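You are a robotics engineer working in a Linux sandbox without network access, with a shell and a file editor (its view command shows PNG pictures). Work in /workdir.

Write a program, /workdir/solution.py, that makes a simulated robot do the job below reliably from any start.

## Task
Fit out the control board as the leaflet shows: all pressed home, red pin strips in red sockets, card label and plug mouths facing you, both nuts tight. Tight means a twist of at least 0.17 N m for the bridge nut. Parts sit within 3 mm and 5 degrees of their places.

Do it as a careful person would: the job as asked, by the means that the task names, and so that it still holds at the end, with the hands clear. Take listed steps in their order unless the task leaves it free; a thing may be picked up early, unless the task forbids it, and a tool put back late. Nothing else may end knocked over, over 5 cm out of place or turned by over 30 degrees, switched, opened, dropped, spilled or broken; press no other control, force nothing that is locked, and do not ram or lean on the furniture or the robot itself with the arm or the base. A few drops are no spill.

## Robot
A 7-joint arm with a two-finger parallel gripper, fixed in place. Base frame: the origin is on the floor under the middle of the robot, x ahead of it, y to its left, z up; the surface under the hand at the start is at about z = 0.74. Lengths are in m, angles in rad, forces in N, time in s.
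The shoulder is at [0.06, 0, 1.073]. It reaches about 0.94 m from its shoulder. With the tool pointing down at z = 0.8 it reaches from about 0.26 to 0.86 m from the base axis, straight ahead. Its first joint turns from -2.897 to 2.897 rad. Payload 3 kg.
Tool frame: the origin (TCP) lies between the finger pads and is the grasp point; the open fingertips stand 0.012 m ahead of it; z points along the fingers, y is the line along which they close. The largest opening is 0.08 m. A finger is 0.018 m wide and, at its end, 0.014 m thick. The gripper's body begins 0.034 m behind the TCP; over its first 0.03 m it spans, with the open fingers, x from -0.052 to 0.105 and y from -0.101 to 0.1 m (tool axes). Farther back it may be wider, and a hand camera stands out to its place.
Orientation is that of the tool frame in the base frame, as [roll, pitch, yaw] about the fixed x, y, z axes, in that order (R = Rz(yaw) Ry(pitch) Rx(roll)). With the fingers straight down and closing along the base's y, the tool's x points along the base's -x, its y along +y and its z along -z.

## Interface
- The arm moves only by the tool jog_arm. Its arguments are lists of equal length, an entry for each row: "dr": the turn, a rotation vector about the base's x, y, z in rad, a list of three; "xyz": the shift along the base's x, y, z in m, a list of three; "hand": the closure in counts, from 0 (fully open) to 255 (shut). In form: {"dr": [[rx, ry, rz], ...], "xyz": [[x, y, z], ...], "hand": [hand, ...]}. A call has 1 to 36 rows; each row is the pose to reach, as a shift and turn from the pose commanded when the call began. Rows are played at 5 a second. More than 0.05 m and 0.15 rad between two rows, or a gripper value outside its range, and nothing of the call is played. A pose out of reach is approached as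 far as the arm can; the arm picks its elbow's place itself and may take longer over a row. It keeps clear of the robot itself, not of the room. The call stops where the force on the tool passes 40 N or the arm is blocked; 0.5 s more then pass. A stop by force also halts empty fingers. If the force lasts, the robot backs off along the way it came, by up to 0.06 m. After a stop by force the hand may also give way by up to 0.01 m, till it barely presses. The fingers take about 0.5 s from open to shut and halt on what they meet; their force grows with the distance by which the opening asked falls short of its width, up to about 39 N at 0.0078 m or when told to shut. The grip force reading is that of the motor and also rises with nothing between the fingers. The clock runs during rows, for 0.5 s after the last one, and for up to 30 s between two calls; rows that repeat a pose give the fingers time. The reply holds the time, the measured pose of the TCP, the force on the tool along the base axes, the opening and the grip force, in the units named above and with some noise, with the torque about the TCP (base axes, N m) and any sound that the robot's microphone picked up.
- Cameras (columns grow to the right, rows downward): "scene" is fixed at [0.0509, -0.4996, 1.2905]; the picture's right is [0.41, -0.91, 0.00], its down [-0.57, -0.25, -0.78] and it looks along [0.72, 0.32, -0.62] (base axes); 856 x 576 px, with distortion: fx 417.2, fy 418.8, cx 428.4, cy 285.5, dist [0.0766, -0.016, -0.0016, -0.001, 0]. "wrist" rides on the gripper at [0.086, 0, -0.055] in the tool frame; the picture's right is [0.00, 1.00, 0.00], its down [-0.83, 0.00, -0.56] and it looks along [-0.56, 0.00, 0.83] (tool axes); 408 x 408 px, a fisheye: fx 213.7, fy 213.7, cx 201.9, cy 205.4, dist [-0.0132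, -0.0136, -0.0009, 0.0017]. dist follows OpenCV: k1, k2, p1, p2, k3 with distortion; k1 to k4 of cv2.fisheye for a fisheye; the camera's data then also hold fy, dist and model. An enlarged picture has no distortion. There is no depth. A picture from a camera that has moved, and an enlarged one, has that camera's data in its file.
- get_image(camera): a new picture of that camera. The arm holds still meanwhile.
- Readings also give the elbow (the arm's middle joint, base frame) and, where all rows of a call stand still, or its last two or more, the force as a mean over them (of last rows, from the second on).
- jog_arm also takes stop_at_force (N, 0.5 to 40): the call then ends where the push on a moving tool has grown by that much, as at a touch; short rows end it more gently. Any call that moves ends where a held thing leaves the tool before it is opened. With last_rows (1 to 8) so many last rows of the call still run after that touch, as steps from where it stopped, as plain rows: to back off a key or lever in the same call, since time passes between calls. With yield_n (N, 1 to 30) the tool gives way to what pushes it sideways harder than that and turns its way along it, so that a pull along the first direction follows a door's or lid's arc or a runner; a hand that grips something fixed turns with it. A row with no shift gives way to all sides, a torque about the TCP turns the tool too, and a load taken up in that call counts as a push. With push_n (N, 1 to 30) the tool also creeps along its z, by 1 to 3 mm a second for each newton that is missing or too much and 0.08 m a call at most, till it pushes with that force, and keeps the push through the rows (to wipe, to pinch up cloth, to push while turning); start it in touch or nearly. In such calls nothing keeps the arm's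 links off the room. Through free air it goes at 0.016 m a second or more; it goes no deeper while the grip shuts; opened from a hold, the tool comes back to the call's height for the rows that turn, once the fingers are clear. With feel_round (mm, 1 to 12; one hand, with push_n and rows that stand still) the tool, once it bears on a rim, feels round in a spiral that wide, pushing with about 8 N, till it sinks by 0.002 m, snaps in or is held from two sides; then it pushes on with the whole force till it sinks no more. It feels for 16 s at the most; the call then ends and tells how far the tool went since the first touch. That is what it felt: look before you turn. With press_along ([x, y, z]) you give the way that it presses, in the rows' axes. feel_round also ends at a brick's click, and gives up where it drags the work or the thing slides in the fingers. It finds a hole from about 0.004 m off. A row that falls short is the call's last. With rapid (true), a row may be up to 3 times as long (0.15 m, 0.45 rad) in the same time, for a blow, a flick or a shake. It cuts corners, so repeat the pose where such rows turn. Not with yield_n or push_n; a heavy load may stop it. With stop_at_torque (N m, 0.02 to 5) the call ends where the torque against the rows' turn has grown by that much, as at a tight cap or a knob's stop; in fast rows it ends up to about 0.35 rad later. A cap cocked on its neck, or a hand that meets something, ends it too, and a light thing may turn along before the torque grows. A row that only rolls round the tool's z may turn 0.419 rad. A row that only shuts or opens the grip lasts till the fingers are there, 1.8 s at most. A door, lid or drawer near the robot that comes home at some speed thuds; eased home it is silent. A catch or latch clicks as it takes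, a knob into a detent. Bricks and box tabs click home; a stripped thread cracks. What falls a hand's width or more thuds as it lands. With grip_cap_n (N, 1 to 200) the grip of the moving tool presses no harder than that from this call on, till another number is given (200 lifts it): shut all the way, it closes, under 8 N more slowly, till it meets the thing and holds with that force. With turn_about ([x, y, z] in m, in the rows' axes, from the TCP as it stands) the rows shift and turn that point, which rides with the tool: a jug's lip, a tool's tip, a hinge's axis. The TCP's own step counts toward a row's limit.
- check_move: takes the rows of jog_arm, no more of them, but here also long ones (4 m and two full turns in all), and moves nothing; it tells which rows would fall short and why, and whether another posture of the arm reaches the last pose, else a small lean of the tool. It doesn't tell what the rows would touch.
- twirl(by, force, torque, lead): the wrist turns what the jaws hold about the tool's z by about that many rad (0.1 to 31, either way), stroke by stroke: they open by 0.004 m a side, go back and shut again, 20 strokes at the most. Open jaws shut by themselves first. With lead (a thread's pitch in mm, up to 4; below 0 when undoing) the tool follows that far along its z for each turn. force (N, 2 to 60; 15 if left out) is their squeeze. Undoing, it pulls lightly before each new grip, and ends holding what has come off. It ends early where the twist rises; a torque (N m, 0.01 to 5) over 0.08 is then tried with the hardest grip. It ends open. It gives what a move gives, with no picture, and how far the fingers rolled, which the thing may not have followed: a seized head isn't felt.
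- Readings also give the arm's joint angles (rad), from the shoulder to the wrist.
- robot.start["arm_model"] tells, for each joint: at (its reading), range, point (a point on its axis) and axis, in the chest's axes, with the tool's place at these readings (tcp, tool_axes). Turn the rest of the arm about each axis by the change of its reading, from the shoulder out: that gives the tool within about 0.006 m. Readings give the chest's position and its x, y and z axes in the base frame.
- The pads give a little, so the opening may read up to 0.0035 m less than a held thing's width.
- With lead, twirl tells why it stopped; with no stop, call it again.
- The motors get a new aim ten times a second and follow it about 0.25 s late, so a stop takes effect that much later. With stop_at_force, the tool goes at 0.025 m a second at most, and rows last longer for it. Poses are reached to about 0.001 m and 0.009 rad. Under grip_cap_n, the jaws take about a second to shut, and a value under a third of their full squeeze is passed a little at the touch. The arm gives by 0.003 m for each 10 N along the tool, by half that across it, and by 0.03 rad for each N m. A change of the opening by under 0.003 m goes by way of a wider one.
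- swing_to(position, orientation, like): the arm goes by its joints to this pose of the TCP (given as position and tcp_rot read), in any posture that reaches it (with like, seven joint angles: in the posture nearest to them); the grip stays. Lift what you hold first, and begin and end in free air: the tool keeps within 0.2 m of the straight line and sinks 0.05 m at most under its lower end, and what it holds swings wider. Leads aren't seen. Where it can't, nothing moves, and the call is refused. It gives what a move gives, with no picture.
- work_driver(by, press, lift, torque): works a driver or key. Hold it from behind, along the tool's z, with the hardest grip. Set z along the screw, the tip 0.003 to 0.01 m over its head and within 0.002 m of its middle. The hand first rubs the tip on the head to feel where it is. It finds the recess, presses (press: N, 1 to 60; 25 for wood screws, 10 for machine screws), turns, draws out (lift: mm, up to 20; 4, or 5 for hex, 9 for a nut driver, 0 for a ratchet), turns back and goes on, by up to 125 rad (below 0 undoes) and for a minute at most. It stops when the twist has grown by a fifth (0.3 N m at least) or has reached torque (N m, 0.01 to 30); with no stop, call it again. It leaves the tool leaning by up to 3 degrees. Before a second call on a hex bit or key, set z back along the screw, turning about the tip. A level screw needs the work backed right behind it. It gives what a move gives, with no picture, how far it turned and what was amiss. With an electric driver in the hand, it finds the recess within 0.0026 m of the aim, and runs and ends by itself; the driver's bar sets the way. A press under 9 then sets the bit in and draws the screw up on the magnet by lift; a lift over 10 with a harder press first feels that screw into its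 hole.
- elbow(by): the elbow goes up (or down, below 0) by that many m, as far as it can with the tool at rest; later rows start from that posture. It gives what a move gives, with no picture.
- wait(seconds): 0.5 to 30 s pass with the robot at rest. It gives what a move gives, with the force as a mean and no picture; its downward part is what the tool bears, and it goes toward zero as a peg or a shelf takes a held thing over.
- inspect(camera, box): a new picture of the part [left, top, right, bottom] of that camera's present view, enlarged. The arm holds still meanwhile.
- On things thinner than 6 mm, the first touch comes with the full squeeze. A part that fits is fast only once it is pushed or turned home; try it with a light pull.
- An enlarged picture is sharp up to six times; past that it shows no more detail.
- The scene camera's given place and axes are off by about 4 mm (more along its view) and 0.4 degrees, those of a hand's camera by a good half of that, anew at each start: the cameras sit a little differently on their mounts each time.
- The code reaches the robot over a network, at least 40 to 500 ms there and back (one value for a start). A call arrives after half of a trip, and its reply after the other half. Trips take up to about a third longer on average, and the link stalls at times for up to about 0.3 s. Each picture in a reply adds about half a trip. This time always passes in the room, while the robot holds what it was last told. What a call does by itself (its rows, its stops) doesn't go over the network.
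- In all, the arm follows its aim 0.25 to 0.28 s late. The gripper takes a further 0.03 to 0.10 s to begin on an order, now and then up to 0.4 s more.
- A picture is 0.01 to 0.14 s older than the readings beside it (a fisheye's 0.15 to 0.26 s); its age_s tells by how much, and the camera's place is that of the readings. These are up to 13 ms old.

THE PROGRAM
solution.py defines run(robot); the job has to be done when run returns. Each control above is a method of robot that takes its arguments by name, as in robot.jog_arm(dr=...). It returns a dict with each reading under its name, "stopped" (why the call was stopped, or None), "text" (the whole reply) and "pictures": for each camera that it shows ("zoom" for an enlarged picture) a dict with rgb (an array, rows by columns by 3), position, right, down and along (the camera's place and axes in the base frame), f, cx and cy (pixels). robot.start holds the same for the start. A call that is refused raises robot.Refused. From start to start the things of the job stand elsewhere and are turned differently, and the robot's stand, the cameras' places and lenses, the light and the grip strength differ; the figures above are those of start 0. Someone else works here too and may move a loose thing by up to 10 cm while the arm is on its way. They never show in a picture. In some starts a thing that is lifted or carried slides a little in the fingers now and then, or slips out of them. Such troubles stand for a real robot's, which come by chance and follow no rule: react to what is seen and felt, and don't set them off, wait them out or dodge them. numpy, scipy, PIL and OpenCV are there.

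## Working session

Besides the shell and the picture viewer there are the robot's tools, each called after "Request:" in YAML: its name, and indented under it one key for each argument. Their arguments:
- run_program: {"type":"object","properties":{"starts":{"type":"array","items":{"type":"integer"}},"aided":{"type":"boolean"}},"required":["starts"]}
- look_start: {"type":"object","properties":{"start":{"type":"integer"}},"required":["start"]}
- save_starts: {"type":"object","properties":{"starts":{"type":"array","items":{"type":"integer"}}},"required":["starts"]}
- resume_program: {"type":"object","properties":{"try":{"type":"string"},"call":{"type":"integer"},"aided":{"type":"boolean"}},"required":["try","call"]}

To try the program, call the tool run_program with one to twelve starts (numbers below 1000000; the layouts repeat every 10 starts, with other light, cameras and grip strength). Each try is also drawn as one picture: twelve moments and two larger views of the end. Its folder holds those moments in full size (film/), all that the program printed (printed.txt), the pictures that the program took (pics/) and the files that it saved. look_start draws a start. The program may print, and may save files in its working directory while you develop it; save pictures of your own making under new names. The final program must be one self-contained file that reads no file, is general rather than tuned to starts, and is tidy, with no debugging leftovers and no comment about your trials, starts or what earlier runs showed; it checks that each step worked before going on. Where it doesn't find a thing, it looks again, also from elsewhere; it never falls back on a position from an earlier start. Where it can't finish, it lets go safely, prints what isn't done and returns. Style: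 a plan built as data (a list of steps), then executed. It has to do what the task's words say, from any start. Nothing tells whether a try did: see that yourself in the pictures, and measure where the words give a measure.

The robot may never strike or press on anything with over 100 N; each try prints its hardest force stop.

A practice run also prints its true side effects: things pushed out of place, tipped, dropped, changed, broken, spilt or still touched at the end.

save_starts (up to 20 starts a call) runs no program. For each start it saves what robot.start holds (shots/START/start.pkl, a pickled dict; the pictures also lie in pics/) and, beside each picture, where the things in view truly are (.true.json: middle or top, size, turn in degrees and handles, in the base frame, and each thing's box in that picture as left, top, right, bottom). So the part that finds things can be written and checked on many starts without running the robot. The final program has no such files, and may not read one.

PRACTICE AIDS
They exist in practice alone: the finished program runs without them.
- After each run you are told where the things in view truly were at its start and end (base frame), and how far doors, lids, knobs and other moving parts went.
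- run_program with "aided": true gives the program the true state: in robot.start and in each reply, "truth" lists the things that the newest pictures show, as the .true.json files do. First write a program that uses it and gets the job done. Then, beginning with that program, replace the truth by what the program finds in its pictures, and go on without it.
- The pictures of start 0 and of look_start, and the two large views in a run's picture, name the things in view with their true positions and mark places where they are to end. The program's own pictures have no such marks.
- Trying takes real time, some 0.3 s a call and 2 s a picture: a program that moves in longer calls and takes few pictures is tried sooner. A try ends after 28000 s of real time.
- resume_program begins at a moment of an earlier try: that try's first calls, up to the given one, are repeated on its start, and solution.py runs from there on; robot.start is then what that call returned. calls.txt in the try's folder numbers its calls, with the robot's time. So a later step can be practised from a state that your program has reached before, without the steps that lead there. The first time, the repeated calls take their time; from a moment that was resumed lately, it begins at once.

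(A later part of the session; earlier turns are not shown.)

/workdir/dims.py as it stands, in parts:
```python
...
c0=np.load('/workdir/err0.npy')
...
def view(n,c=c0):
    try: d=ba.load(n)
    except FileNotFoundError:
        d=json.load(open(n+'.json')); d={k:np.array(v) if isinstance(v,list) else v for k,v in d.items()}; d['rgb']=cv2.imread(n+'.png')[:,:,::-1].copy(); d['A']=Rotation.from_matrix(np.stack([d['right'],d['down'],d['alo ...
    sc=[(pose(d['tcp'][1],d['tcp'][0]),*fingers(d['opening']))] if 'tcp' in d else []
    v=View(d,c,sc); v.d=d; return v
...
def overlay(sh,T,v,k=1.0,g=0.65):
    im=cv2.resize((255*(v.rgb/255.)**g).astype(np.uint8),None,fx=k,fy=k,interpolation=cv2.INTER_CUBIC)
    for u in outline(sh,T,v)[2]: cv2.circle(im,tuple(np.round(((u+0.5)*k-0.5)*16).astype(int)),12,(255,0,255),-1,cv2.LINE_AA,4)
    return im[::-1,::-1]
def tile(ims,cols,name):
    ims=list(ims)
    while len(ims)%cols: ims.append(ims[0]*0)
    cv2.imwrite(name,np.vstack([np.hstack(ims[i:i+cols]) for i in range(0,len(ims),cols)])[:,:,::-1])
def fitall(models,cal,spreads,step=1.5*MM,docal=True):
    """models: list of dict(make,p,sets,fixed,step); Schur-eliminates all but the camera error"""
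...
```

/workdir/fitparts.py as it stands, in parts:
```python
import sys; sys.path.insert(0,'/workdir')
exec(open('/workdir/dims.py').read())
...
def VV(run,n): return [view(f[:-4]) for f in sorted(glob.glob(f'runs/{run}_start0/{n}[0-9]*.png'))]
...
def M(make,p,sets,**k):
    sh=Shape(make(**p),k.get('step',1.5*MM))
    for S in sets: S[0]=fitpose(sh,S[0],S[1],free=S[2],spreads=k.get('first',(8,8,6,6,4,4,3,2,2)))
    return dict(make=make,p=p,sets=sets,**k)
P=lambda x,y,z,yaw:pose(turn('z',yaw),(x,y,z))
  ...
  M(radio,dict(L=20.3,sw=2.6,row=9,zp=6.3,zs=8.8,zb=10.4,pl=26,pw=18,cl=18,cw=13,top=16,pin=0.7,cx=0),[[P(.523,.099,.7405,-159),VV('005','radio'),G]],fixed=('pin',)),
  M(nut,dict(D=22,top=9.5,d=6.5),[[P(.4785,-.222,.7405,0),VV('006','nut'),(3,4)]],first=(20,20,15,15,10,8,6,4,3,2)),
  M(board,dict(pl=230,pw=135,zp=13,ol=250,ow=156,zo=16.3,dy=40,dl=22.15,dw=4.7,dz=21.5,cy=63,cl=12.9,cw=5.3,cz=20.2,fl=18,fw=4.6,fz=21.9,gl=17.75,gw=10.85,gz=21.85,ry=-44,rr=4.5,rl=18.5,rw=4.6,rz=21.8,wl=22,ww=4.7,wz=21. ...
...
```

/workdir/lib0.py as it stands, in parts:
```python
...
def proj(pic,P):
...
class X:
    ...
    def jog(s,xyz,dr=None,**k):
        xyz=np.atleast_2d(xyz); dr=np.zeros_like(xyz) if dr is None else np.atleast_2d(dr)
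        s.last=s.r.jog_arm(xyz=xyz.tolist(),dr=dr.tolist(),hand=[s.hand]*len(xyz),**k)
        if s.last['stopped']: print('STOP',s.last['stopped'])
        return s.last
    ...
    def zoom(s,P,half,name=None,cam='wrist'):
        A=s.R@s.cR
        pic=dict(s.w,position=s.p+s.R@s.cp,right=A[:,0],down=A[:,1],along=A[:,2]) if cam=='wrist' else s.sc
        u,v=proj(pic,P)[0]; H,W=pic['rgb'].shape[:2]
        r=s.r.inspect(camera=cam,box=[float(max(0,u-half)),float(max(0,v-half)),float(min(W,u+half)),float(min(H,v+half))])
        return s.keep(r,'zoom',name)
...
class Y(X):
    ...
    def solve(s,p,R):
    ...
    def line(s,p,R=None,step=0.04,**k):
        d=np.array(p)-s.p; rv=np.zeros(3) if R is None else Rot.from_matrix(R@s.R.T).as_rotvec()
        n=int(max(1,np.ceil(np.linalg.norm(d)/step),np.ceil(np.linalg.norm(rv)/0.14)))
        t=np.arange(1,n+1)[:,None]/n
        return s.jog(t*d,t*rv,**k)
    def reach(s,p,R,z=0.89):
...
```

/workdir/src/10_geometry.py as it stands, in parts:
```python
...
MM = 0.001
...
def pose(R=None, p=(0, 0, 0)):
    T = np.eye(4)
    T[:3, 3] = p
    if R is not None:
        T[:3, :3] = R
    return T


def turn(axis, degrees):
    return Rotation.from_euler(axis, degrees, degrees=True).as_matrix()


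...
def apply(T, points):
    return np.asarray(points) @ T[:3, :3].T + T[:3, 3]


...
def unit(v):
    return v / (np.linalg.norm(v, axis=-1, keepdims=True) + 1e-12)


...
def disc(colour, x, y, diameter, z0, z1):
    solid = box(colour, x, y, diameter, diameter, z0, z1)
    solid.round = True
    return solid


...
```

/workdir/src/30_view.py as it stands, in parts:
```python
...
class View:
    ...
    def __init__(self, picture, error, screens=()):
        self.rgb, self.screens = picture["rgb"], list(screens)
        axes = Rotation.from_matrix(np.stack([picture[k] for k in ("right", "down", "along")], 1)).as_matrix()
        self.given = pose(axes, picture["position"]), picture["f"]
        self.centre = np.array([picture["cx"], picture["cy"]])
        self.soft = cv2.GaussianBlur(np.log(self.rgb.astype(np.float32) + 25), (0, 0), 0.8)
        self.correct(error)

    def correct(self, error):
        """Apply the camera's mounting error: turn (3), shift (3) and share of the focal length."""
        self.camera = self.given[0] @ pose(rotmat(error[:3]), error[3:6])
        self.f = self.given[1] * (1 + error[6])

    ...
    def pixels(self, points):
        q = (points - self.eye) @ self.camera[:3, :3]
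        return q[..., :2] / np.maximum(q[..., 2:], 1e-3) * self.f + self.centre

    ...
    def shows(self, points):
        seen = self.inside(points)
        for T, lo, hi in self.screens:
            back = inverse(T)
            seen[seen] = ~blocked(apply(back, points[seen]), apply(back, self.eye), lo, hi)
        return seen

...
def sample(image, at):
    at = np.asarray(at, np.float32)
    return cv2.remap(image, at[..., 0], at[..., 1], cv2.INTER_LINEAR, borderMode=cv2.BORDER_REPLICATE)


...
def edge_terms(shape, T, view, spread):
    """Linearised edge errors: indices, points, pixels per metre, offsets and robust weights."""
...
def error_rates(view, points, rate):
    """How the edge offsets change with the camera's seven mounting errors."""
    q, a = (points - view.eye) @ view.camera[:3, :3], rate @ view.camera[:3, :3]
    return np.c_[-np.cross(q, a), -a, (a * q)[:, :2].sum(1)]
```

View /tmp/a.png

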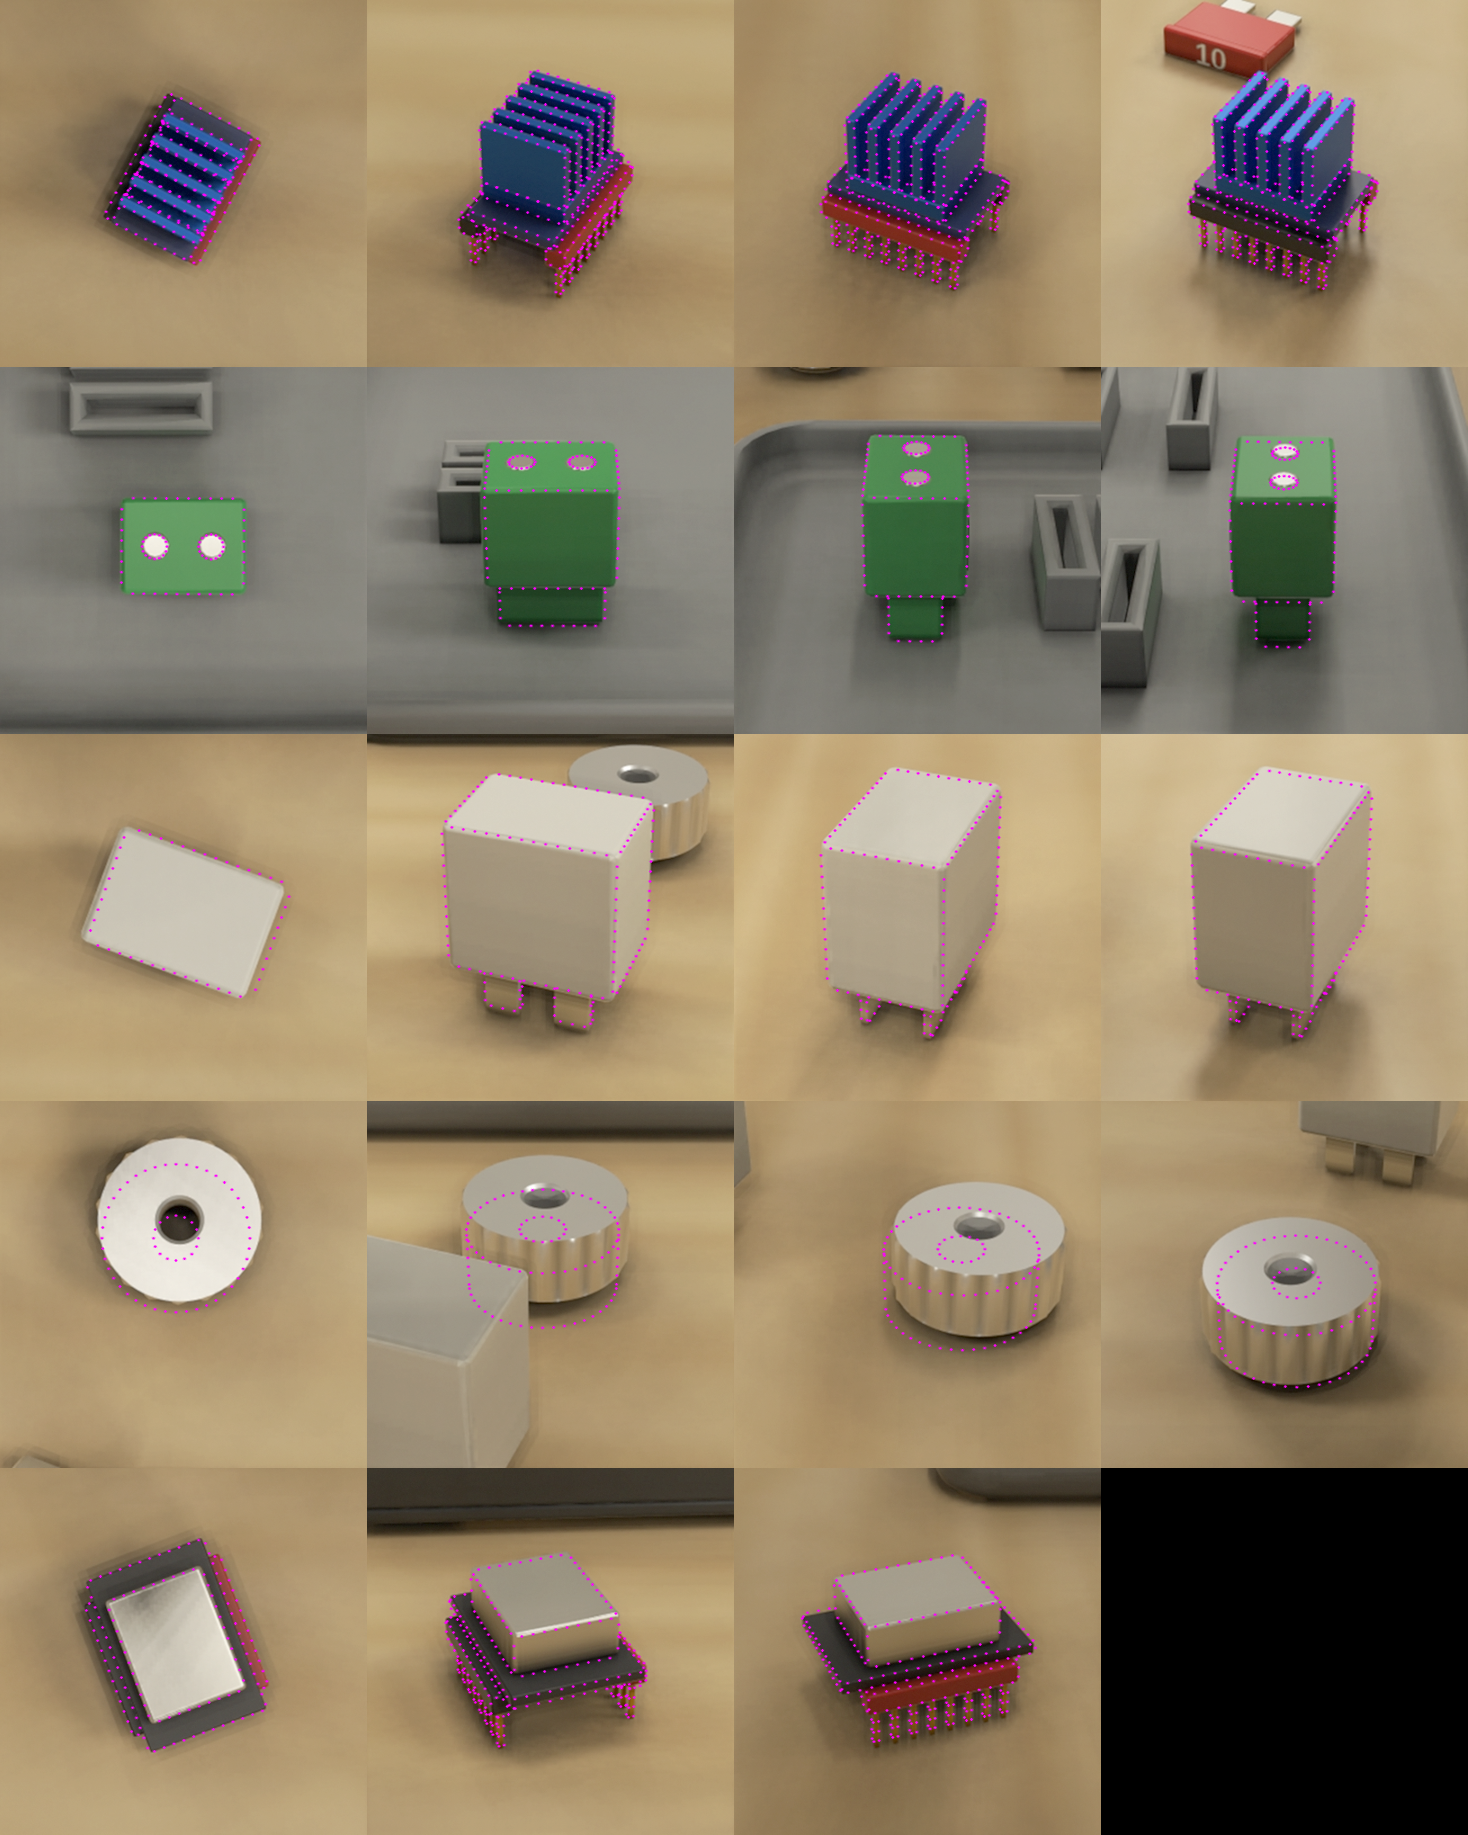

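```bash
cd /workdir && cat > /tmp/f2.py <<'EOF'
import sys; sys.path.insert(0,'/workdir')
src=open('/workdir/fitparts.py').read()
src=src.replace("[[P(.4785,-.222,.7405,0),VV('006','nut'),(3,4)]],first=(20,20,15,15,10,8,6,4,3,2))","[[P(.4865,-.2205,.7405,0),VV('006','nut'),(3,4)]],first=(6,6,4,3,2))").replace("dict(D=22,top=9.5,d=6.5)","dict(D=24,top=11,d=7)")
exec(src)
for m in models:
  for T,V,_ in m['sets']:
    for v in V:
        e=cal.copy()
        for s in (5,4,3,2,2,1.5,1.5):
            v.correct(e); i,Pw,a,o,w=edge_terms(m['shape'],T,v,s); J=error_rates(v,Pw,a)[:,3:5]
            e[3:5]+=np.linalg.solve(J.T@(J*w[:,None]),J.T@(w*o))
        print(m['make'].__name__,v.d.get('name','')[-7:],np.round((e-cal)[3:5]*1000,2),v.d.get('age_s'), np.round(np.linalg.norm(v.d['position']-v.d['tcp'][0]-v.d['tcp'][1]@[.086,0,-.055])*1000,2) if 'tcp' in v.d else '')
EOF
python3 /tmp/f2.py
```

```text
driver 0.72 {'L': 20.24, 'sw': 2.64, 'row': 6.35, 'zp': 6.12, 'zs': 8.88, 'zb': 10.39, 'pw': 12.41, 'hl': 13.95, 'hd': 11.89, 'zh': 12.83, 'top': 21.88, 'fin': 1.37, 'pin': 0.7, 'pl': 20.32}
   [0.4729 0.0194 0.741 ] [  0.     0.   152.59]
   [0.433  0.2372 0.741 ] [ 0.    0.   89.32]
fuse 0.67 {'L': 18.18, 'W': 4.49, 'zb': 6.16, 'zf': 16.51, 'top': 18.37, 'FL': 19.08, 'FW': 5.44, 'bx': 4.61, 'bw': 4.98, 'bt': 1.04}
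   [ 0.4762 -0.0383  0.7425] [ 8.7210e+01 -5.0000e-02  1.5181e+02]
plug 0.84 {'L': 16.6, 'W': 12.99, 'zt': 8.04, 'top': 23.08, 'tl': 14.0, 'tw': 7.02, 'ty': 0.02, 'sx': 3.81, 'sd': 3.34, 'sh': 0.33, 'sy': 0.07}
   [ 0.5561 -0.2045  0.7442] [ 0.    0.   89.32]
relay 0.97 {'L': 23.03, 'W': 16.03, 'zt': 7.45, 'top': 28.84, 'bx': 5.01, 'by': 4.47, 'bw': 5.09, 'bt': 0.86}
   [ 0.4407 -0.2061  0.7416] [ 0.    0.   69.74]
radio 0.76 {'L': 20.19, 'sw': 2.97, 'row': 8.91, 'zp': 6.01, 'zs': 8.88, 'zb': 10.3, 'pl': 26.05, 'pw': 17.96, 'cl': 17.96, 'cw': 13.97, 'top': 16.32, 'pin': 0.7, 'cx': 0.01}
   [0.523  0.0999 0.7405] [   0.      0.   -159.57]
nut 0.91 {'D': 23.33, 'top': 11.62, 'd': 5.59}
   [ 0.4861 -0.2205  0.7405] [0. 0. 0.]
board 0.42 {'pl': 230.15, 'pw': 135.15, 'zp': 13.13, 'ol': 249.51, 'ow': 155.62, 'zo': 16.82, 'dy': 40.04, 'dl': 22.15, 'dw': 4.72, 'dz': 21.75, 'cy': 63.14, 'cl': 12.98, 'cw': 5.08, 'cz': 20.52, 'fl': 18.06, 'fw': 4.63, 'fz': 22.01, 'gl': 17.77, 'gw': 10.82, 'gz': 21.99, 'ry': -43.6, 'rr': 4.48, 'rl': 18.5, 'rw': 3.92, 'rz': 22.11, 'wl': 22.04, 'ww': 4.76, 'wz': 21.63, 'ul': 12.16, 'uw': 6.11, 'uz': 20.5, 'kl': 27.81, 'kw': 5.8, 'kz': 24.9, 'chip': 19.65, 'chz': 14.47, 'pd': 10.7, 'pz': 43.95, 'sd': 4.52, 'sz': 60.09, 'py': 56.06, 'pwid': 18.36, 'pdeep': 4.56, 'padl': 26.44, 'padw': 9.4}
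   [0.6554 0.0121 0.74  ] [  0.     0.   -86.32]
cal [ 2.4  -0.28  0.08  0.05  0.56  0.86  1.06]
driver  [-0.1   0.11] 0.199 
driver  [0.04 0.14] 0.201 
driver  [ 0.1  -0.11] 0.185 
driver  [ 0.   -0.12] 0.19 
driver  [-0.22 -0.  ] 0.181 
driver  [0.03 0.24] 0.182 
driver  [0.08 0.05] 0.204 
driver  [ 0.02 -0.26] 0.185 
fuse  [-0.09  0.  ] 0.198 
fuse  [-0.03  0.07] 0.205 
fuse  [0.02 0.02] 0.183 
fuse  [-0.09 -0.06] 0.182 
plug 0/plug0 [ 0.24 -0.  ] 0.19 0.66
plug 0/plug1 [-0.31  0.03] 0.209 0.84
plug 0/plug2 [0.04 0.13] 0.189 0.83
plug 0/plug3 [ 0.03 -0.55] 0.202 0.89
relay /relay0 [-0.95 -0.16] 0.191 0.89
relay /relay1 [-0.    0.29] 0.198 0.77
relay /relay2 [ 0.  -0.1] 0.201 1.12
relay /relay3 [-0.09 -0.22] 0.185 0.88
radio /radio0 [-0.11 -0.04] 0.177 0.33
radio /radio1 [-0.03 -0.24] 0.178 0.94
radio /radio2 [-0.06  0.09] 0.188 0.96
nut t0/nut0 [ 0.03 -0.01] 0.189 0.76
nut t0/nut1 [-0.14 -1.3 ] 0.193 0.95
nut t0/nut2 [-0.12 -1.47] 0.193 1.46
nut t0/nut3 [-0.26 -1.56] 0.187 0.93
board t0/B000 [0.07 0.06] 0.186 0.68
board t0/B001 [0.03 0.03] 0.205 0.68
board t0/B010 [-0.06  0.05] 0.184 0.77
board t0/B011 [0.02 0.09] 0.186 0.68
board t0/B020 [0.03 0.11] 0.182 0.68
board t0/B021 [-0.06  0.01] 0.204 0.68
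board t0/B100 [ 0.  -0.1] 0.193 0.96
board t0/B101 [ 0.04 -0.07] 0.205 1.02
board t0/B110 [ 0.05 -0.1 ] 0.198 1.02
board t0/B111 [ 0.01 -0.15] 0.177 1.02
board t0/B120 [-0.05 -0.19] 0.196 1.02
board t0/B121 [-0.08 -0.14] 0.185 1.02
board t0/B200 [0.04 0.07] 0.181 1.02
board t0/B201 [ 0.01 -0.18] 0.201 1.02
board t0/B210 [ 0.04 -0.07] 0.183 1.02
board t0/B211 [ 0.04 -0.1 ] 0.205 0.94
board t0/B220 [ 0.06 -0.01] 0.205 0.94
board t0/B221 [ 0.03 -0.13] 0.2 0.94
board t0/B300 [ 0.06 -0.03] 0.207 1.62
board t0/B301 [0.1  0.08] 0.179 1.62
board t0/B310 [ 0.   -0.02] 0.202 1.52
board t0/B311 [-0.02 -0.08] 0.177 1.62
board t0/B320 [ 0.11 -0.17] 0.177 1.52
board t0/B321 [ 0.02 -0.04] 0.186 1.52
board t0/B400 [-0.12 -0.09] 0.18 1.11
board t0/B401 [-0.12 -0.04] 0.179 1.07
board t0/B410 [-0.03 -0.01] 0.188 1.07
board t0/B411 [-0.11 -0.07] 0.177 1.11
board t0/B420 [-0.13 -0.16] 0.197 1.11
board t0/B421 [-0.06 -0.1 ] 0.206 1.07
board t0/B500 [0.04 0.08] 0.203 0.56
board t0/B501 [-0.05  0.2 ] 0.205 0.67
board t0/B510 [0.11 0.17] 0.188 0.67
board t0/B511 [-0.07  0.01] 0.177 0.66
board t0/B520 [ 0.04 -0.11] 0.206 0.67
board t0/B521 [-0.07 -0.01] 0.182 0.67
board t0/B600 [-0.02 -0.04] 0.178 0.71
board t0/B601 [-0.03  0.07] 0.18 0.71
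board t0/B610 [-0.01 -0.02] 0.193 0.71
board t0/B611 [-0.05 -0.04] 0.179 0.71
board t0/B620 [-0.   -0.12] 0.208 0.71
board t0/B621 [0.   0.03] 0.197 0.71
board t0/B700 [-0.    0.08] 0.2 0.97
board t0/B701 [0.03 0.18] 0.182 0.97
board t0/B710 [0.1  0.14] 0.204 0.97
board t0/B711 [-0.02  0.11] 0.18 0.97
board t0/B720 [-0.04  0.09] 0.186 0.97
board t0/B721 [-0.02  0.18] 0.189 0.97
```

```bash
cd /workdir && cp err0b.npy err0.npy && ls runs/007_start0/T*.png | xargs -n1 basename | tr '\n' ' '; cat >> dims.py <<'EOF'
def ortho(V,T,xs,ys,z,grid=10,gamma=0.7,feather=True):
    X,Y=np.meshgrid(xs,ys); P=apply(T,np.stack([X,Y,X*0+z],-1)*MM); acc=np.zeros(X.shape+(3,),np.float32); best=np.full(X.shape,-9.)
    for v in V:
        uv=v.pixels(P); ok=v.shows(P.reshape(-1,3)).reshape(X.shape); s=np.where(ok,unit(v.eye-P)[...,2]-1e-5*np.abs(uv-204).max(-1),-10)
        m=s>best; best[m]=s[m]; acc[m]=sample(v.rgb,uv)[m]
    im=(255*(acc/255)**gamma).astype(np.uint8)
    if grid:
        for g in range(int(np.ceil(min(xs)/grid))*grid,int(max(xs)),grid):
            u=int(round((g-xs[0])/(xs[1]-xs[0]))); im[::4,u]=(0,255,255); cv2.putText(im,str(g),(u-10,10),0,0.35,(255,255,0))
        for g in range(int(np.ceil(min(ys)/grid))*grid,int(max(ys)),grid):
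            u=int(round((g-ys[0])/(ys[1]-ys[0]))); im[u,::4]=(0,255,255); cv2.putText(im,str(g),(0,u),0,0.35,(255,255,0))
    return im
EOF
python3 - <<'EOF'
import sys; sys.path.insert(0,'/workdir')
exec(open('/workdir/dims.py').read())
ims=[]
for n,c in (('TR',(0.62,-0.27)),('TL',(0.64,0.30))):
    V=[view(f[:-4]) for f in sorted(glob.glob(f'runs/007_start0/{n}*.png'))]
    print([(v.d['name'][-6:],np.round(v.eye,2).tolist(),int(v.f)) for v in V])
    ims.append(ortho(V,pose(turn('z',-90),(*c,0.74)),np.arange(-160,160,0.22),np.arange(130,-130,-0.25),12,grid=20))
cv2.imwrite('/tmp/a.png',ims[0][:,:,::-1]); cv2.imwrite('/tmp/b.png',ims[1][:,:,::-1])
EOF
```

```text
TL000.png TL001.png TL002.png TL010.png TL011.png TL012.png TL020.png TL021.png TL022.png TL100.png TL101.png TL102.png TL110.png TL111.png TL112.png TL120.png TL121.png TL122.png TLall0.png TLall1.png TR000.png TR001.png TR002.png TR010.png TR011.png TR012.png TR020.png TR021.png TR022.png TR100.png TR101.png TR102.png TR110.png TR111.png TR112.png TR120.png TR121.png TR122.png TRall0.png TRall1.png [('/TR000', [0.62, -0.27, 1.02], 881), ('/TR001', [0.62, -0.27, 1.02], 973), ('/TR002', [0.62, -0.27, 1.02], 908), ('/TR010', [0.62, -0.27, 1.02], 966), ('/TR011', [0.62, -0.27, 1.02], 1065), ('/TR012', [0.62, -0.27, 1.02], 982), ('/TR020', [0.62, -0.27, 1.02], 879), ('/TR021', [0.62, -0.27, 1.02], 970), ('/TR022', [0.62, -0.27, 1.02], 907), ('/TR100', [0.66, -0.38, 1.0], 930), ('/TR101', [0.66, -0.38, 1.0], 1000), ('/TR102', [0.66, -0.38, 1.0], 930), ('/TR110', [0.66, -0.38, 1.0], 973), ('/TR111', [0.66, -0.38, 1.0], 1063), ('/TR112', [0.66, -0.38, 1.0], 972), ('/TR120', [0.66, -0.38, 1.0], 866), ('/TR121', [0.66, -0.38, 1.0], 969), ('/TR122', [0.66, -0.38, 1.0], 865), ('TRall0', [0.62, -0.27, 1.02], 258), ('TRall1',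 [0.66, -0.38, 1.0], 258)]
[('/TL000', [0.62, 0.29, 1.02], 879), ('/TL001', [0.62, 0.29, 1.02], 970), ('/TL002', [0.62, 0.29, 1.02], 906), ('/TL010', [0.62, 0.29, 1.02], 966), ('/TL011', [0.62, 0.29, 1.02], 1063), ('/TL012', [0.62, 0.29, 1.02], 982), ('/TL020', [0.62, 0.29, 1.02], 883), ('/TL021', [0.62, 0.29, 1.02], 973), ('/TL022', [0.62, 0.29, 1.02], 908), ('/TL100', [0.66, 0.4, 1.0], 865), ('/TL101', [0.66, 0.4, 1.0], 967), ('/TL102', [0.66, 0.4, 1.0], 864), ('/TL110', [0.66, 0.4, 1.0], 973), ('/TL111', [0.66, 0.4, 1.0], 1063), ('/TL112', [0.66, 0.4, 1.0], 970), ('/TL120', [0.66, 0.4, 1.0], 931), ('/TL121', [0.66, 0.4, 1.0], 1001), ('/TL122', [0.66, 0.4, 1.0], 929), ('TLall0', [0.62, 0.29, 1.02], 258), ('TLall1', [0.66, 0.4, 1.0], 258)]
```

View /tmp/a.png

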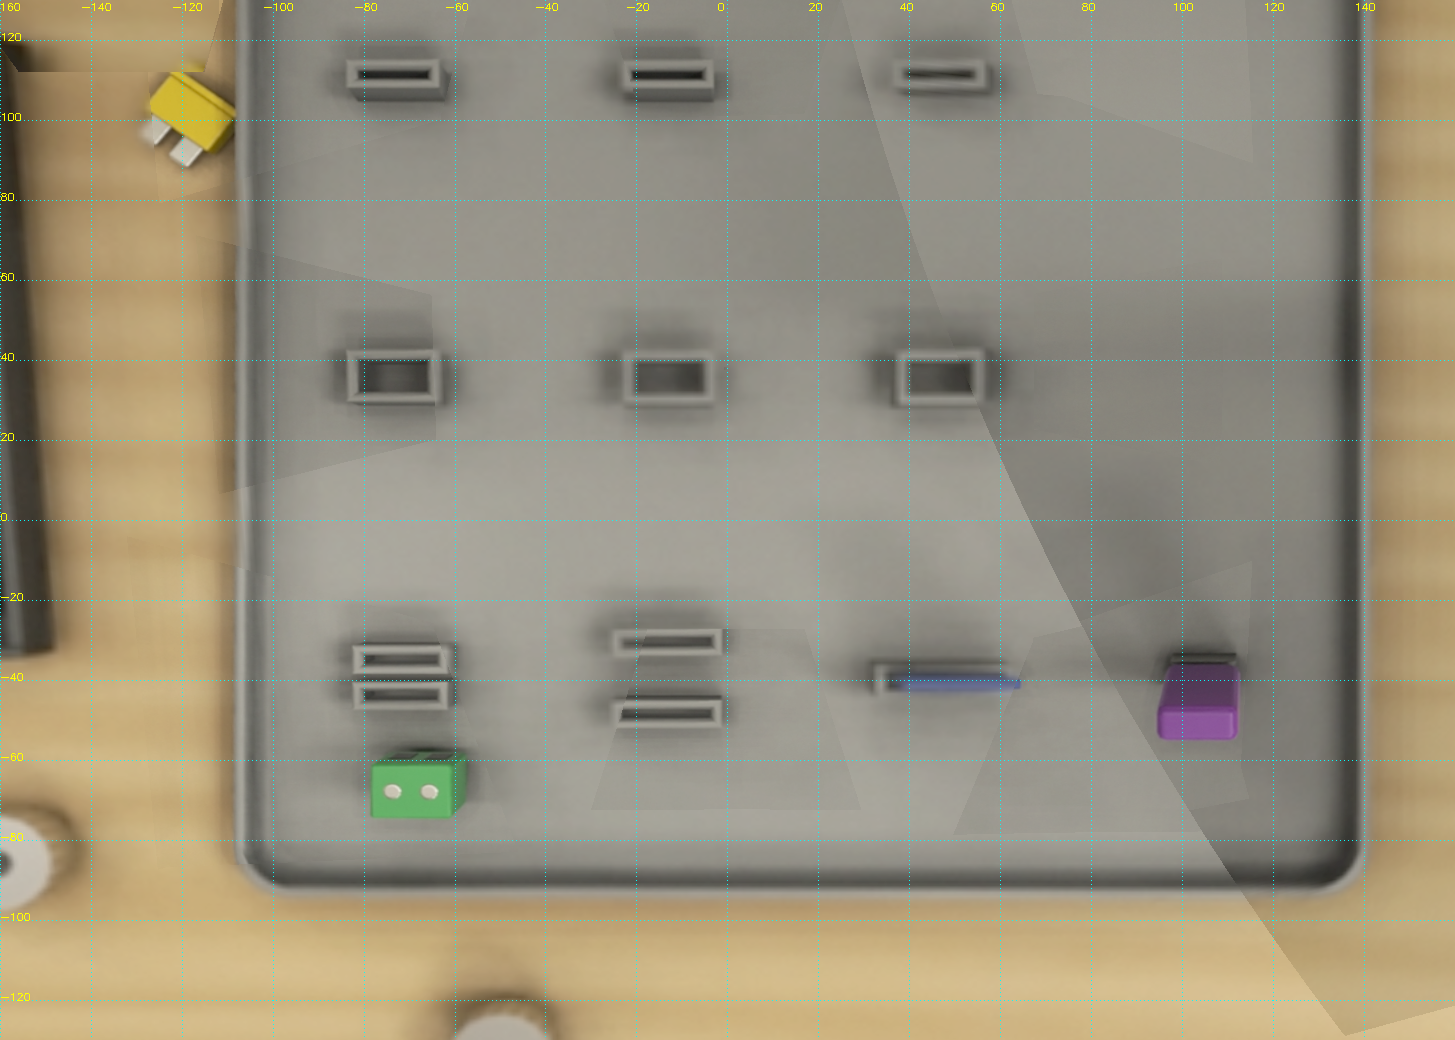

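View /tmp/b.png

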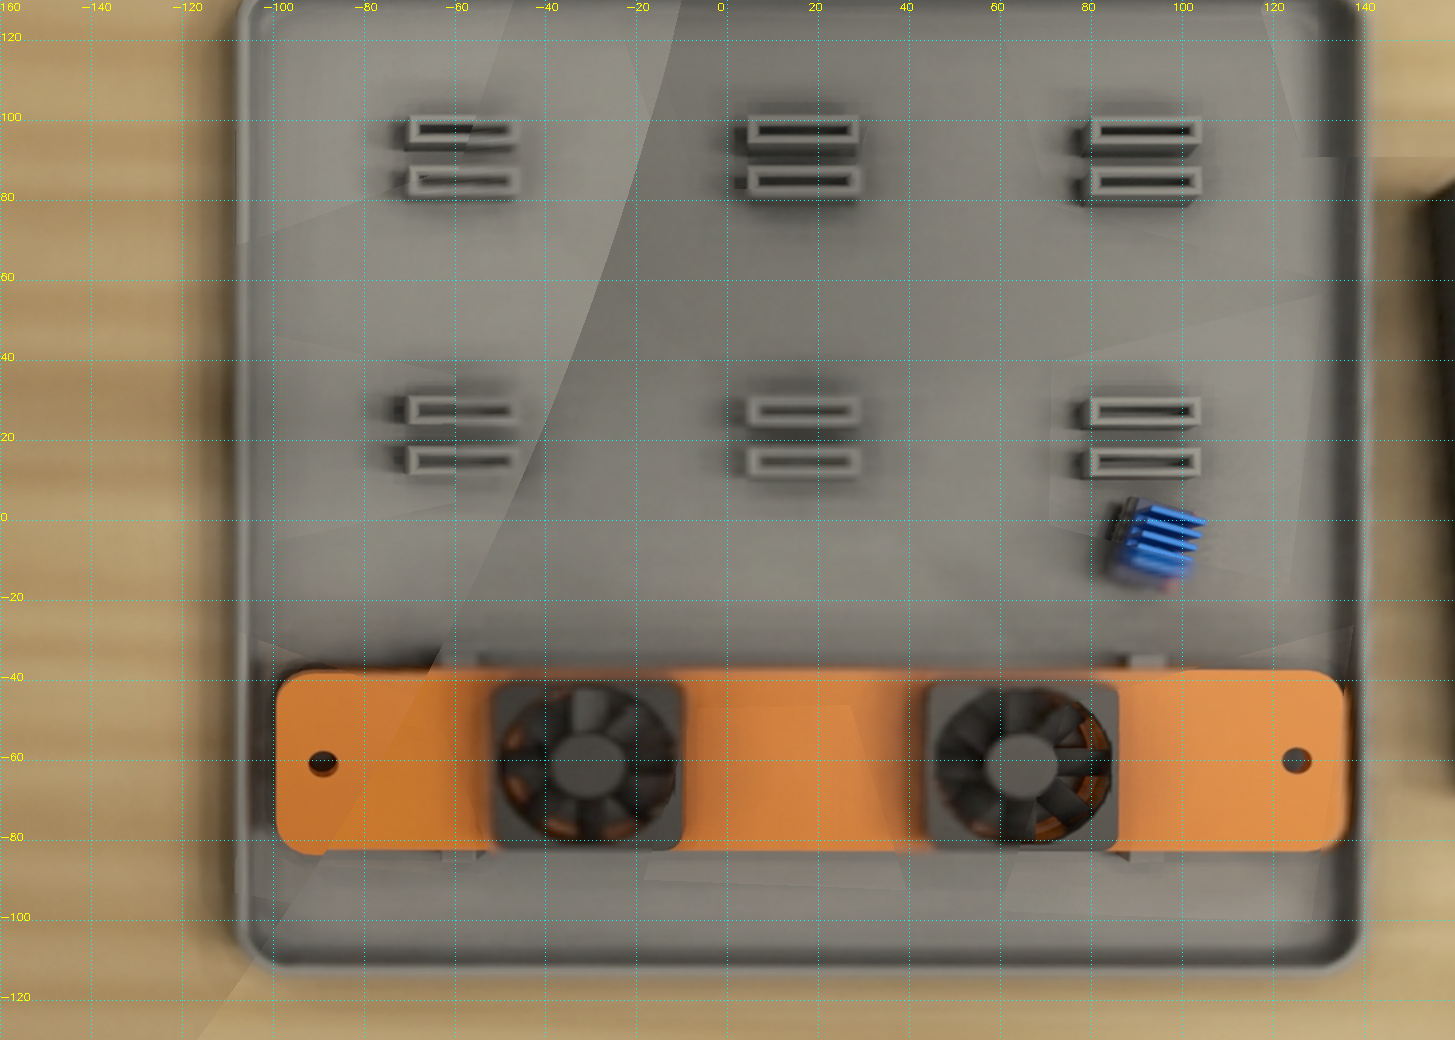

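```bash
cd /workdir && cat > /tmp/f3.py <<'EOF'
import sys; sys.path.insert(0,'/workdir')
exec(open('/workdir/fitparts.py').read().split("if __name__")[0])
def rim(L,W,zr,t): return [box('grey',0,s*(W-t)/2,L-24,t,0,zr) for s in(-1,1)]+[box('grey',s*(L-t)/2,0,t,W-24,0,zr) for s in(-1,1)]
def hold(x,y,l,w,z,m=2.6): return [box('grey',x,y,l,w,4,z),box('black',x,y,l-2*m,w-2*m,z-1.5,z-1.5)][:1]
def trayR(L,W,zr,fy,fl,fw,fz,gy,gl,gw,ry,rl,rw,wl,ww,kl,kw,kz,ux,ul,uw):
    S=rim(L,W,zr,3)
    for x in(-90,-30,30): S+=hold(x,fy,fl,fw,fz)+hold(x,gy,gl,gw,fz)
    for s in(-1,1): S+=hold(-90,ry+4.5*s,rl,rw,fz)+hold(-30,ry+9*s,wl,ww,fz)
    return S+hold(30,ry,kl,kw,kz)+hold(ux,ry,ul,uw,11)
def trayL(L,W,zr,y0,y1,l,w,z,ry,rw,rl,rz):
    S=rim(L,W,zr,3)
    for x in(-75,0,75):
        for y in(y0,y1): S+=hold(x,y+6.35,l,w,z)+hold(x,y-6.35,l,w,z)
    return S+[box('grey',s*75,ry,rw,rl,4,rz) for s in(-1,1)]
def bridge(L,W,t,fx,fw,top,hx,hd,fd,hub):
    S=[box('orange',0,0,L-16,W,0,t),box('orange',0,0,L,W-16,0,t)]
    for s in(-1,1): S+=[box('black',s*fx,0,fw,fw,t,top),disc('black',s*hx,0,hd,t,t),disc('black',s*fx,0,fd,top,top),disc('black',s*fx,0,hub,top,top)]
    return S
def nut(D,top,d,z0):
    return [disc('silver',0,0,D,z0,top),disc('black',0,0,d,top,top)]
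def VT(n): return [view(f[:-4]) for f in sorted(glob.glob(f'runs/007_start0/{n}[0-9]*.png'))]
models=[
M(trayR,dict(L=250,W=250,zr=10,fy=80,fl=20.5,fw=6.8,fz=12,gy=5,gl=20.5,gw=13,ry=-70,rl=21,rw=6.8,wl=24.5,ww=6.6,kl=30,kw=8,kz=16,ux=87,ul=15,uw=8.5),[[P(.651,-.2865,.74,-90),VT('TR'),F]],first=(6,4,4,3,2,2),step=2*MM),
M(trayL,dict(L=250,W=250,zr=10,y0=80,y1=10,l=24.5,w=6.8,z=12,ry=-70,rw=10,rl=52,rz=14),[[P(.651,.283,.74,-90),VT('TL'),F]],first=(6,4,4,3,2,2),step=2*MM),
M(bridge,dict(L=232,W=44,t=4,fx=52,fw=40,top=14,hx=106,hd=7,fd=38,hub=16),[[P(.581,.283,.754,-90),VT('TL'),G]],first=(6,4,4,3,2,2),step=2*MM),
M(nut,dict(D=23.5,top=13.8,d=7,z0=3.5),[[P(.4861,-.2205,.7405,0),VV('006','nut'),(3,4)]],first=(6,4,3,2)),
M(card,dict(L=24,W=2.1,top=32,lw=20,l0=15,l1=20,l2=30),[[P(.5815,-.3165,.745,-90),VV('006','card'),range(6)]],first=(10,8,6,6,4,3,2),fixed=('top',)),
M(usb,dict(L=15,W=7.5,z0=7,top=40),[[P(.581,-.375,.744,-90),VV('006','usb'),range(6)]],first=(10,8,6,6,4,3,2),fixed=('top',)),
]
cal=c0.copy()
fitall(models,cal,(4,3,2.5,2,2,2,1.5,1.5,1.5,1.5,1.2),docal=False)
tile([overlay(m['shape'],m['sets'][0][0],m['sets'][0][1][k],0.9) for m,ks in zip(models,((0,3,13,15),(0,4,),(1,17),range(4),range(4),range(4))) for k in ks],4,'/tmp/a.png')
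EOF
python3 /tmp/f3.py
```

```text
trayR 0.73 {'L': 251.08, 'W': 252.65, 'zr': 9.95, 'fy': 79.11, 'fl': 19.51, 'fw': 4.46, 'fz': 12.27, 'gy': 5.66, 'gl': 18.33, 'gw': 11.77, 'ry': -69.18, 'rl': 21.95, 'rw': 4.59, 'wl': 24.5, 'ww': 4.76, 'kl': 28.77, 'kw': 6.06, 'kz': 21.77, 'ux': 87.93, 'ul': 15.53, 'uw': 6.29}
   [ 0.6508 -0.2862  0.74  ] [  0.     0.   -90.03]
trayL 0.72 {'L': 250.63, 'W': 251.24, 'zr': 11.53, 'y0': 79.2, 'y1': 11.03, 'l': 23.35, 'w': 4.79, 'z': 12.0, 'ry': -69.28, 'rw': 9.86, 'rl': 49.96, 'rz': 9.79}
   [0.6511 0.2833 0.74  ] [  0.     0.   -90.14]
bridge 0.71 {'L': 233.24, 'W': 44.61, 't': 2.12, 'fx': 51.53, 'fw': 39.63, 'top': 13.38, 'hx': 106.48, 'hd': 6.06, 'fd': 39.08, 'hub': 16.5}
   [0.5809 0.2829 0.7555] [  0.     0.   -90.15]
nut 0.82 {'D': 23.16, 'top': 13.35, 'd': 5.96, 'z0': 3.45}
   [ 0.486  -0.2206  0.7405] [0. 0. 0.]
card 0.67 {'L': 23.88, 'W': 2.41, 'top': 32.0, 'lw': 20.1, 'l0': 15.01, 'l1': 19.67, 'l2': 30.22}
   [ 0.5811 -0.3165  0.7449] [ -2.72  -0.1  -90.54]
usb 1.09 {'L': 15.79, 'W': 7.86, 'z0': 7.56, 'top': 40.0}
   [ 0.581  -0.3742  0.7441] [ -0.37   0.7  -91.2 ]
cal [ 2.4  -0.28  0.08  0.05  0.56  0.86  1.06]
```

View /tmp/a.png

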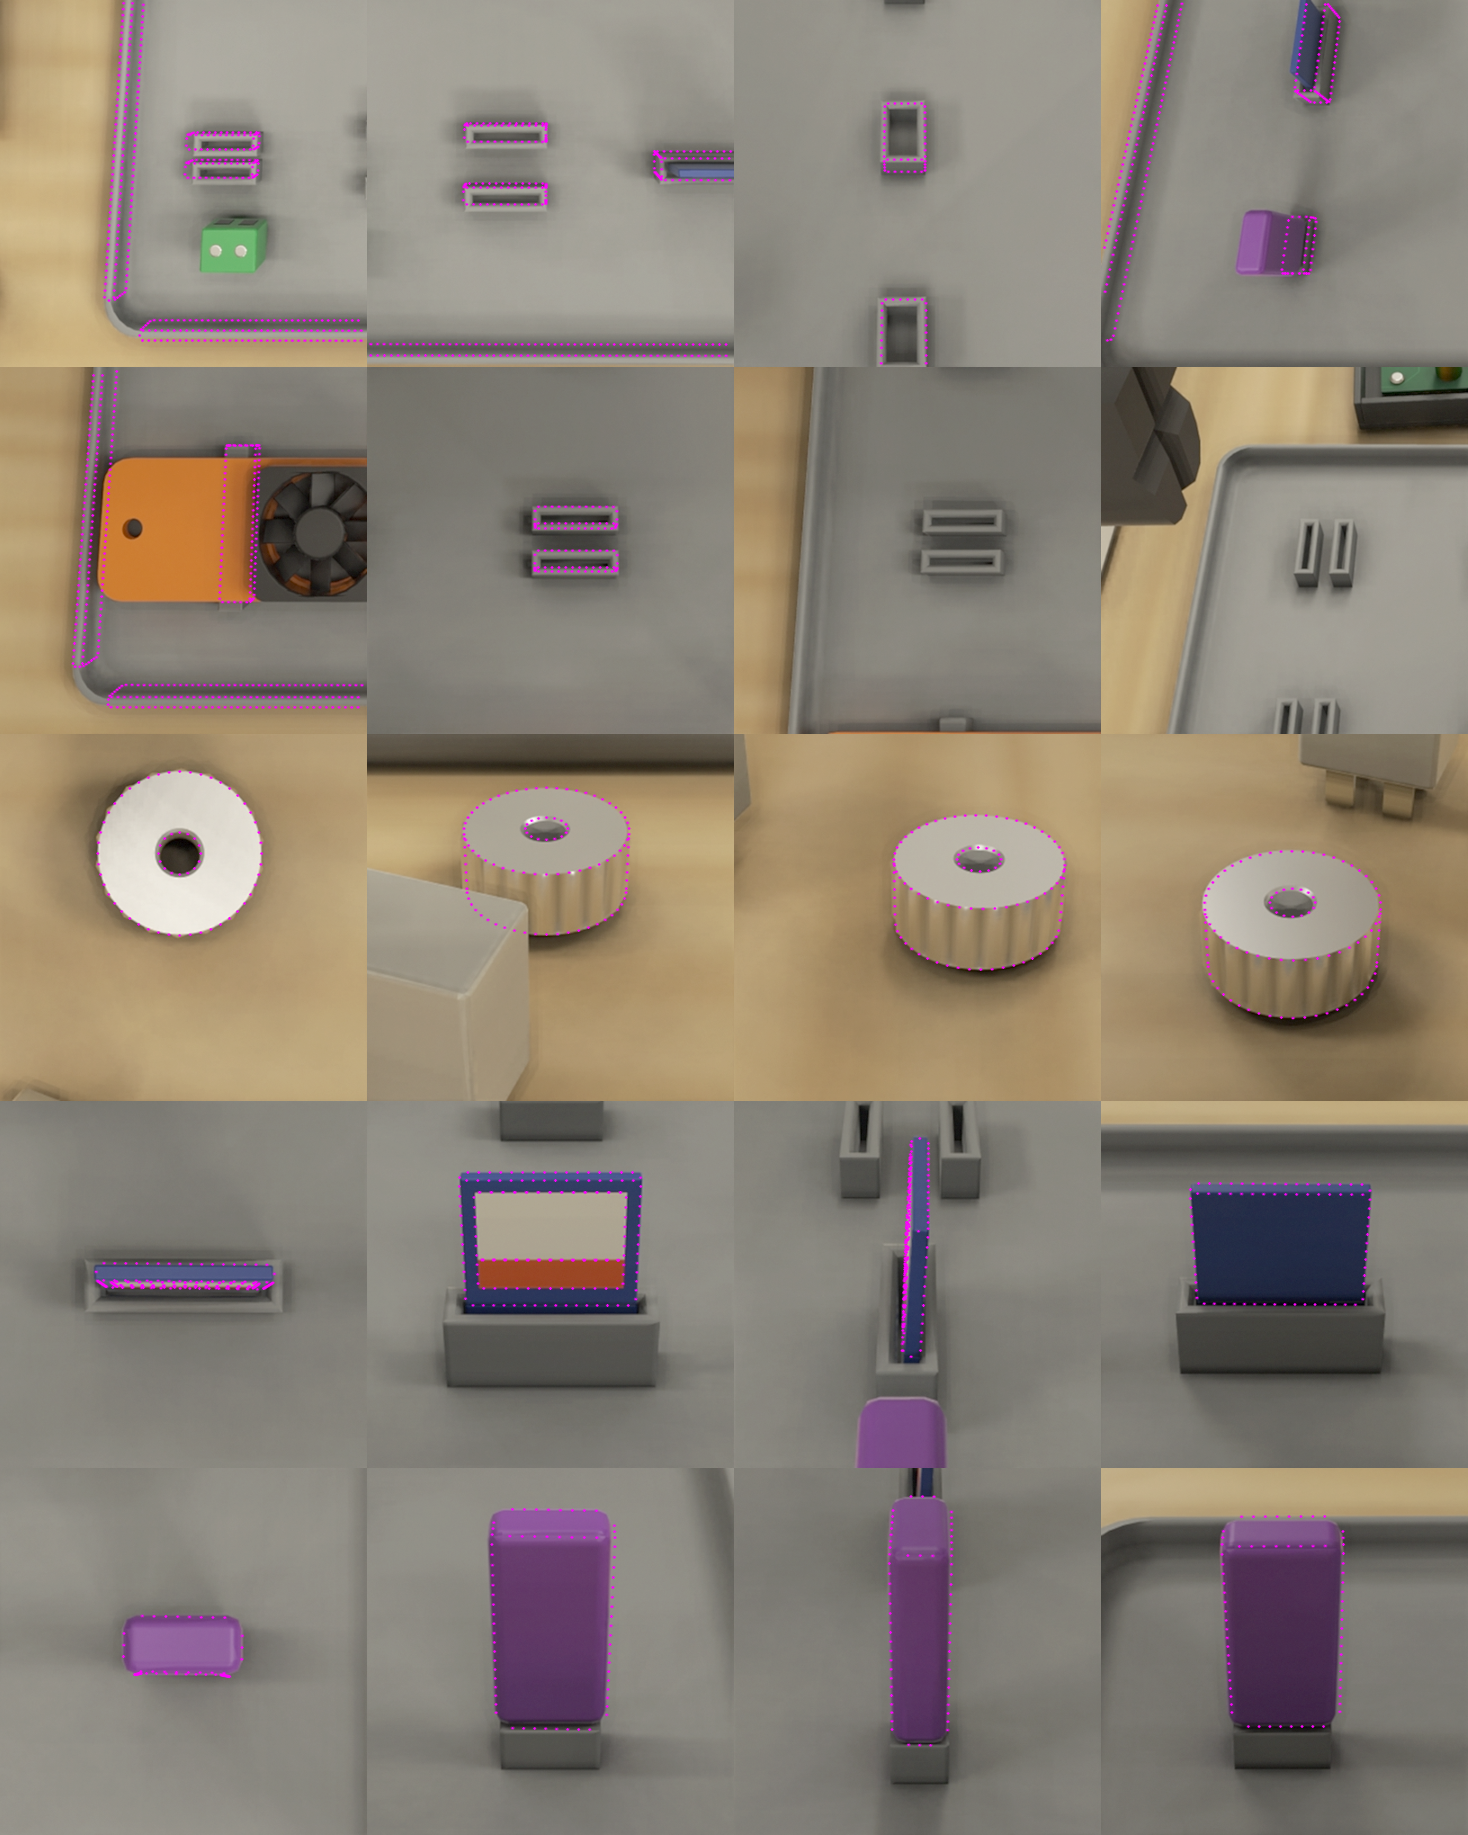

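```bash
cd /workdir
cat > exp1.py <<'EOF'
def T_(x,y,z,yaw):
    T=np.eye(4); T[:3,:3]=Rot.from_euler('z',yaw,degrees=True).as_matrix(); T[:3,3]=x,y,z; return T
def G_(z,flip=False,x=0):
    T=np.eye(4); T[:3,:3]=np.diag([1,-1,-1] if flip else [-1,1,-1]); T[0,3]=x; T[2,3]=z; return T
def H(w): return int(round(255*(1-w/0.08)))
def show(s,tag=''):
    r=s.last; print(tag,round(r['clock'],1),np.round(r['position'],4),np.round(r['tcp_rot'],3),'F',r.get('mean force',r['ft_force']),'M',r['moment'],'o',r['opening'],r['gripper_force'],r['stopped'] or '',[l for l in r['text'].split('\n') if 'sound' in l.lower() or 'click' in l.lower() or 'heard' in l.lower()])
def still(s,n=3,**k): return s.jog(np.zeros((n,3)),**k)
B=T_(.6554,.0121,.74,-86.32)
def run(robot):
    s=Y(robot); s.hand=H(0.022)
    P=T_(.4729,.0194,.7405,152.6); G=G_(0.023); W=P@G
    s.reach(W[:3,3]+[0,0,.15],W[:3,:3]); show(s,'swung'); print(s.last['text'])
    for k in range(3): s.last=robot.wait(seconds=0.5); show(s,'wait')
    s.line(W[:3,3]+[0,0,.035],W[:3,:3]); show(s,'jog')
    for k in range(3): s.last=robot.wait(seconds=0.5); show(s,'wait')
    s.zoom(P[:3,3]+[0,0,.012],40,'pre')
    s.line(W[:3,3],W[:3,:3],step=0.012); show(s,'down'); print(np.round(W[:3,3],4))
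    still(s); show(s,'still'); s.zoom(P[:3,3]+[0,0,.012],45,'open')
    s.hand=255; still(s,4); show(s,'shut');s.zoom(P[:3,3]+[0,0,.012],45,'shut')
    s.line(W[:3,3]+[0,0,.14]); still(s); show(s,'up'); s.zoom(s.p+[0,0,-.011],45,'held')
    W=B@T_(-.075,.04,.0217,0)@G
    s.reach(W[:3,3]+[0,0,.14],W[:3,:3]); s.line(W[:3,3]+[0,0,.004],W[:3,:3]); still(s); show(s,'over'); print(np.round(W[:3,3],4))
    s.line(W[:3,3]+[0,0,.002],W[:3,:3]); still(s); show(s,'over'); s.zoom(s.p+[0,0,-.018],55,'over')
    u,v=proj(s.sc,s.p+[0,0,-.018])[0]; s.zoom(s.p+[0,0,-.018],48,'over_scene',cam='scene')
    for k in range(22):
        s.jog([[0,0,-0.0008]]*4); show(s,'in%d'%k)
        if s.last['stopped'] or s.last['mean force'][2]>30: break
    print(s.last['text'])
    s.zoom(s.p+[0,0,-.012],55,'in')
    for k in range(12):
        s.jog([[0,0,0.001]]*4); show(s,'out%d'%k)
        if s.last['mean force'][2]<-3: break
    s.hand=H(0.022); still(s,4); s.line(s.p+[0,0,.03]); still(s); s.zoom(s.p+[0,0,-.042],55,'after')
EOF
cat kin.py lib0.py exp1.py > solution.py
```

```text
(no output)
```

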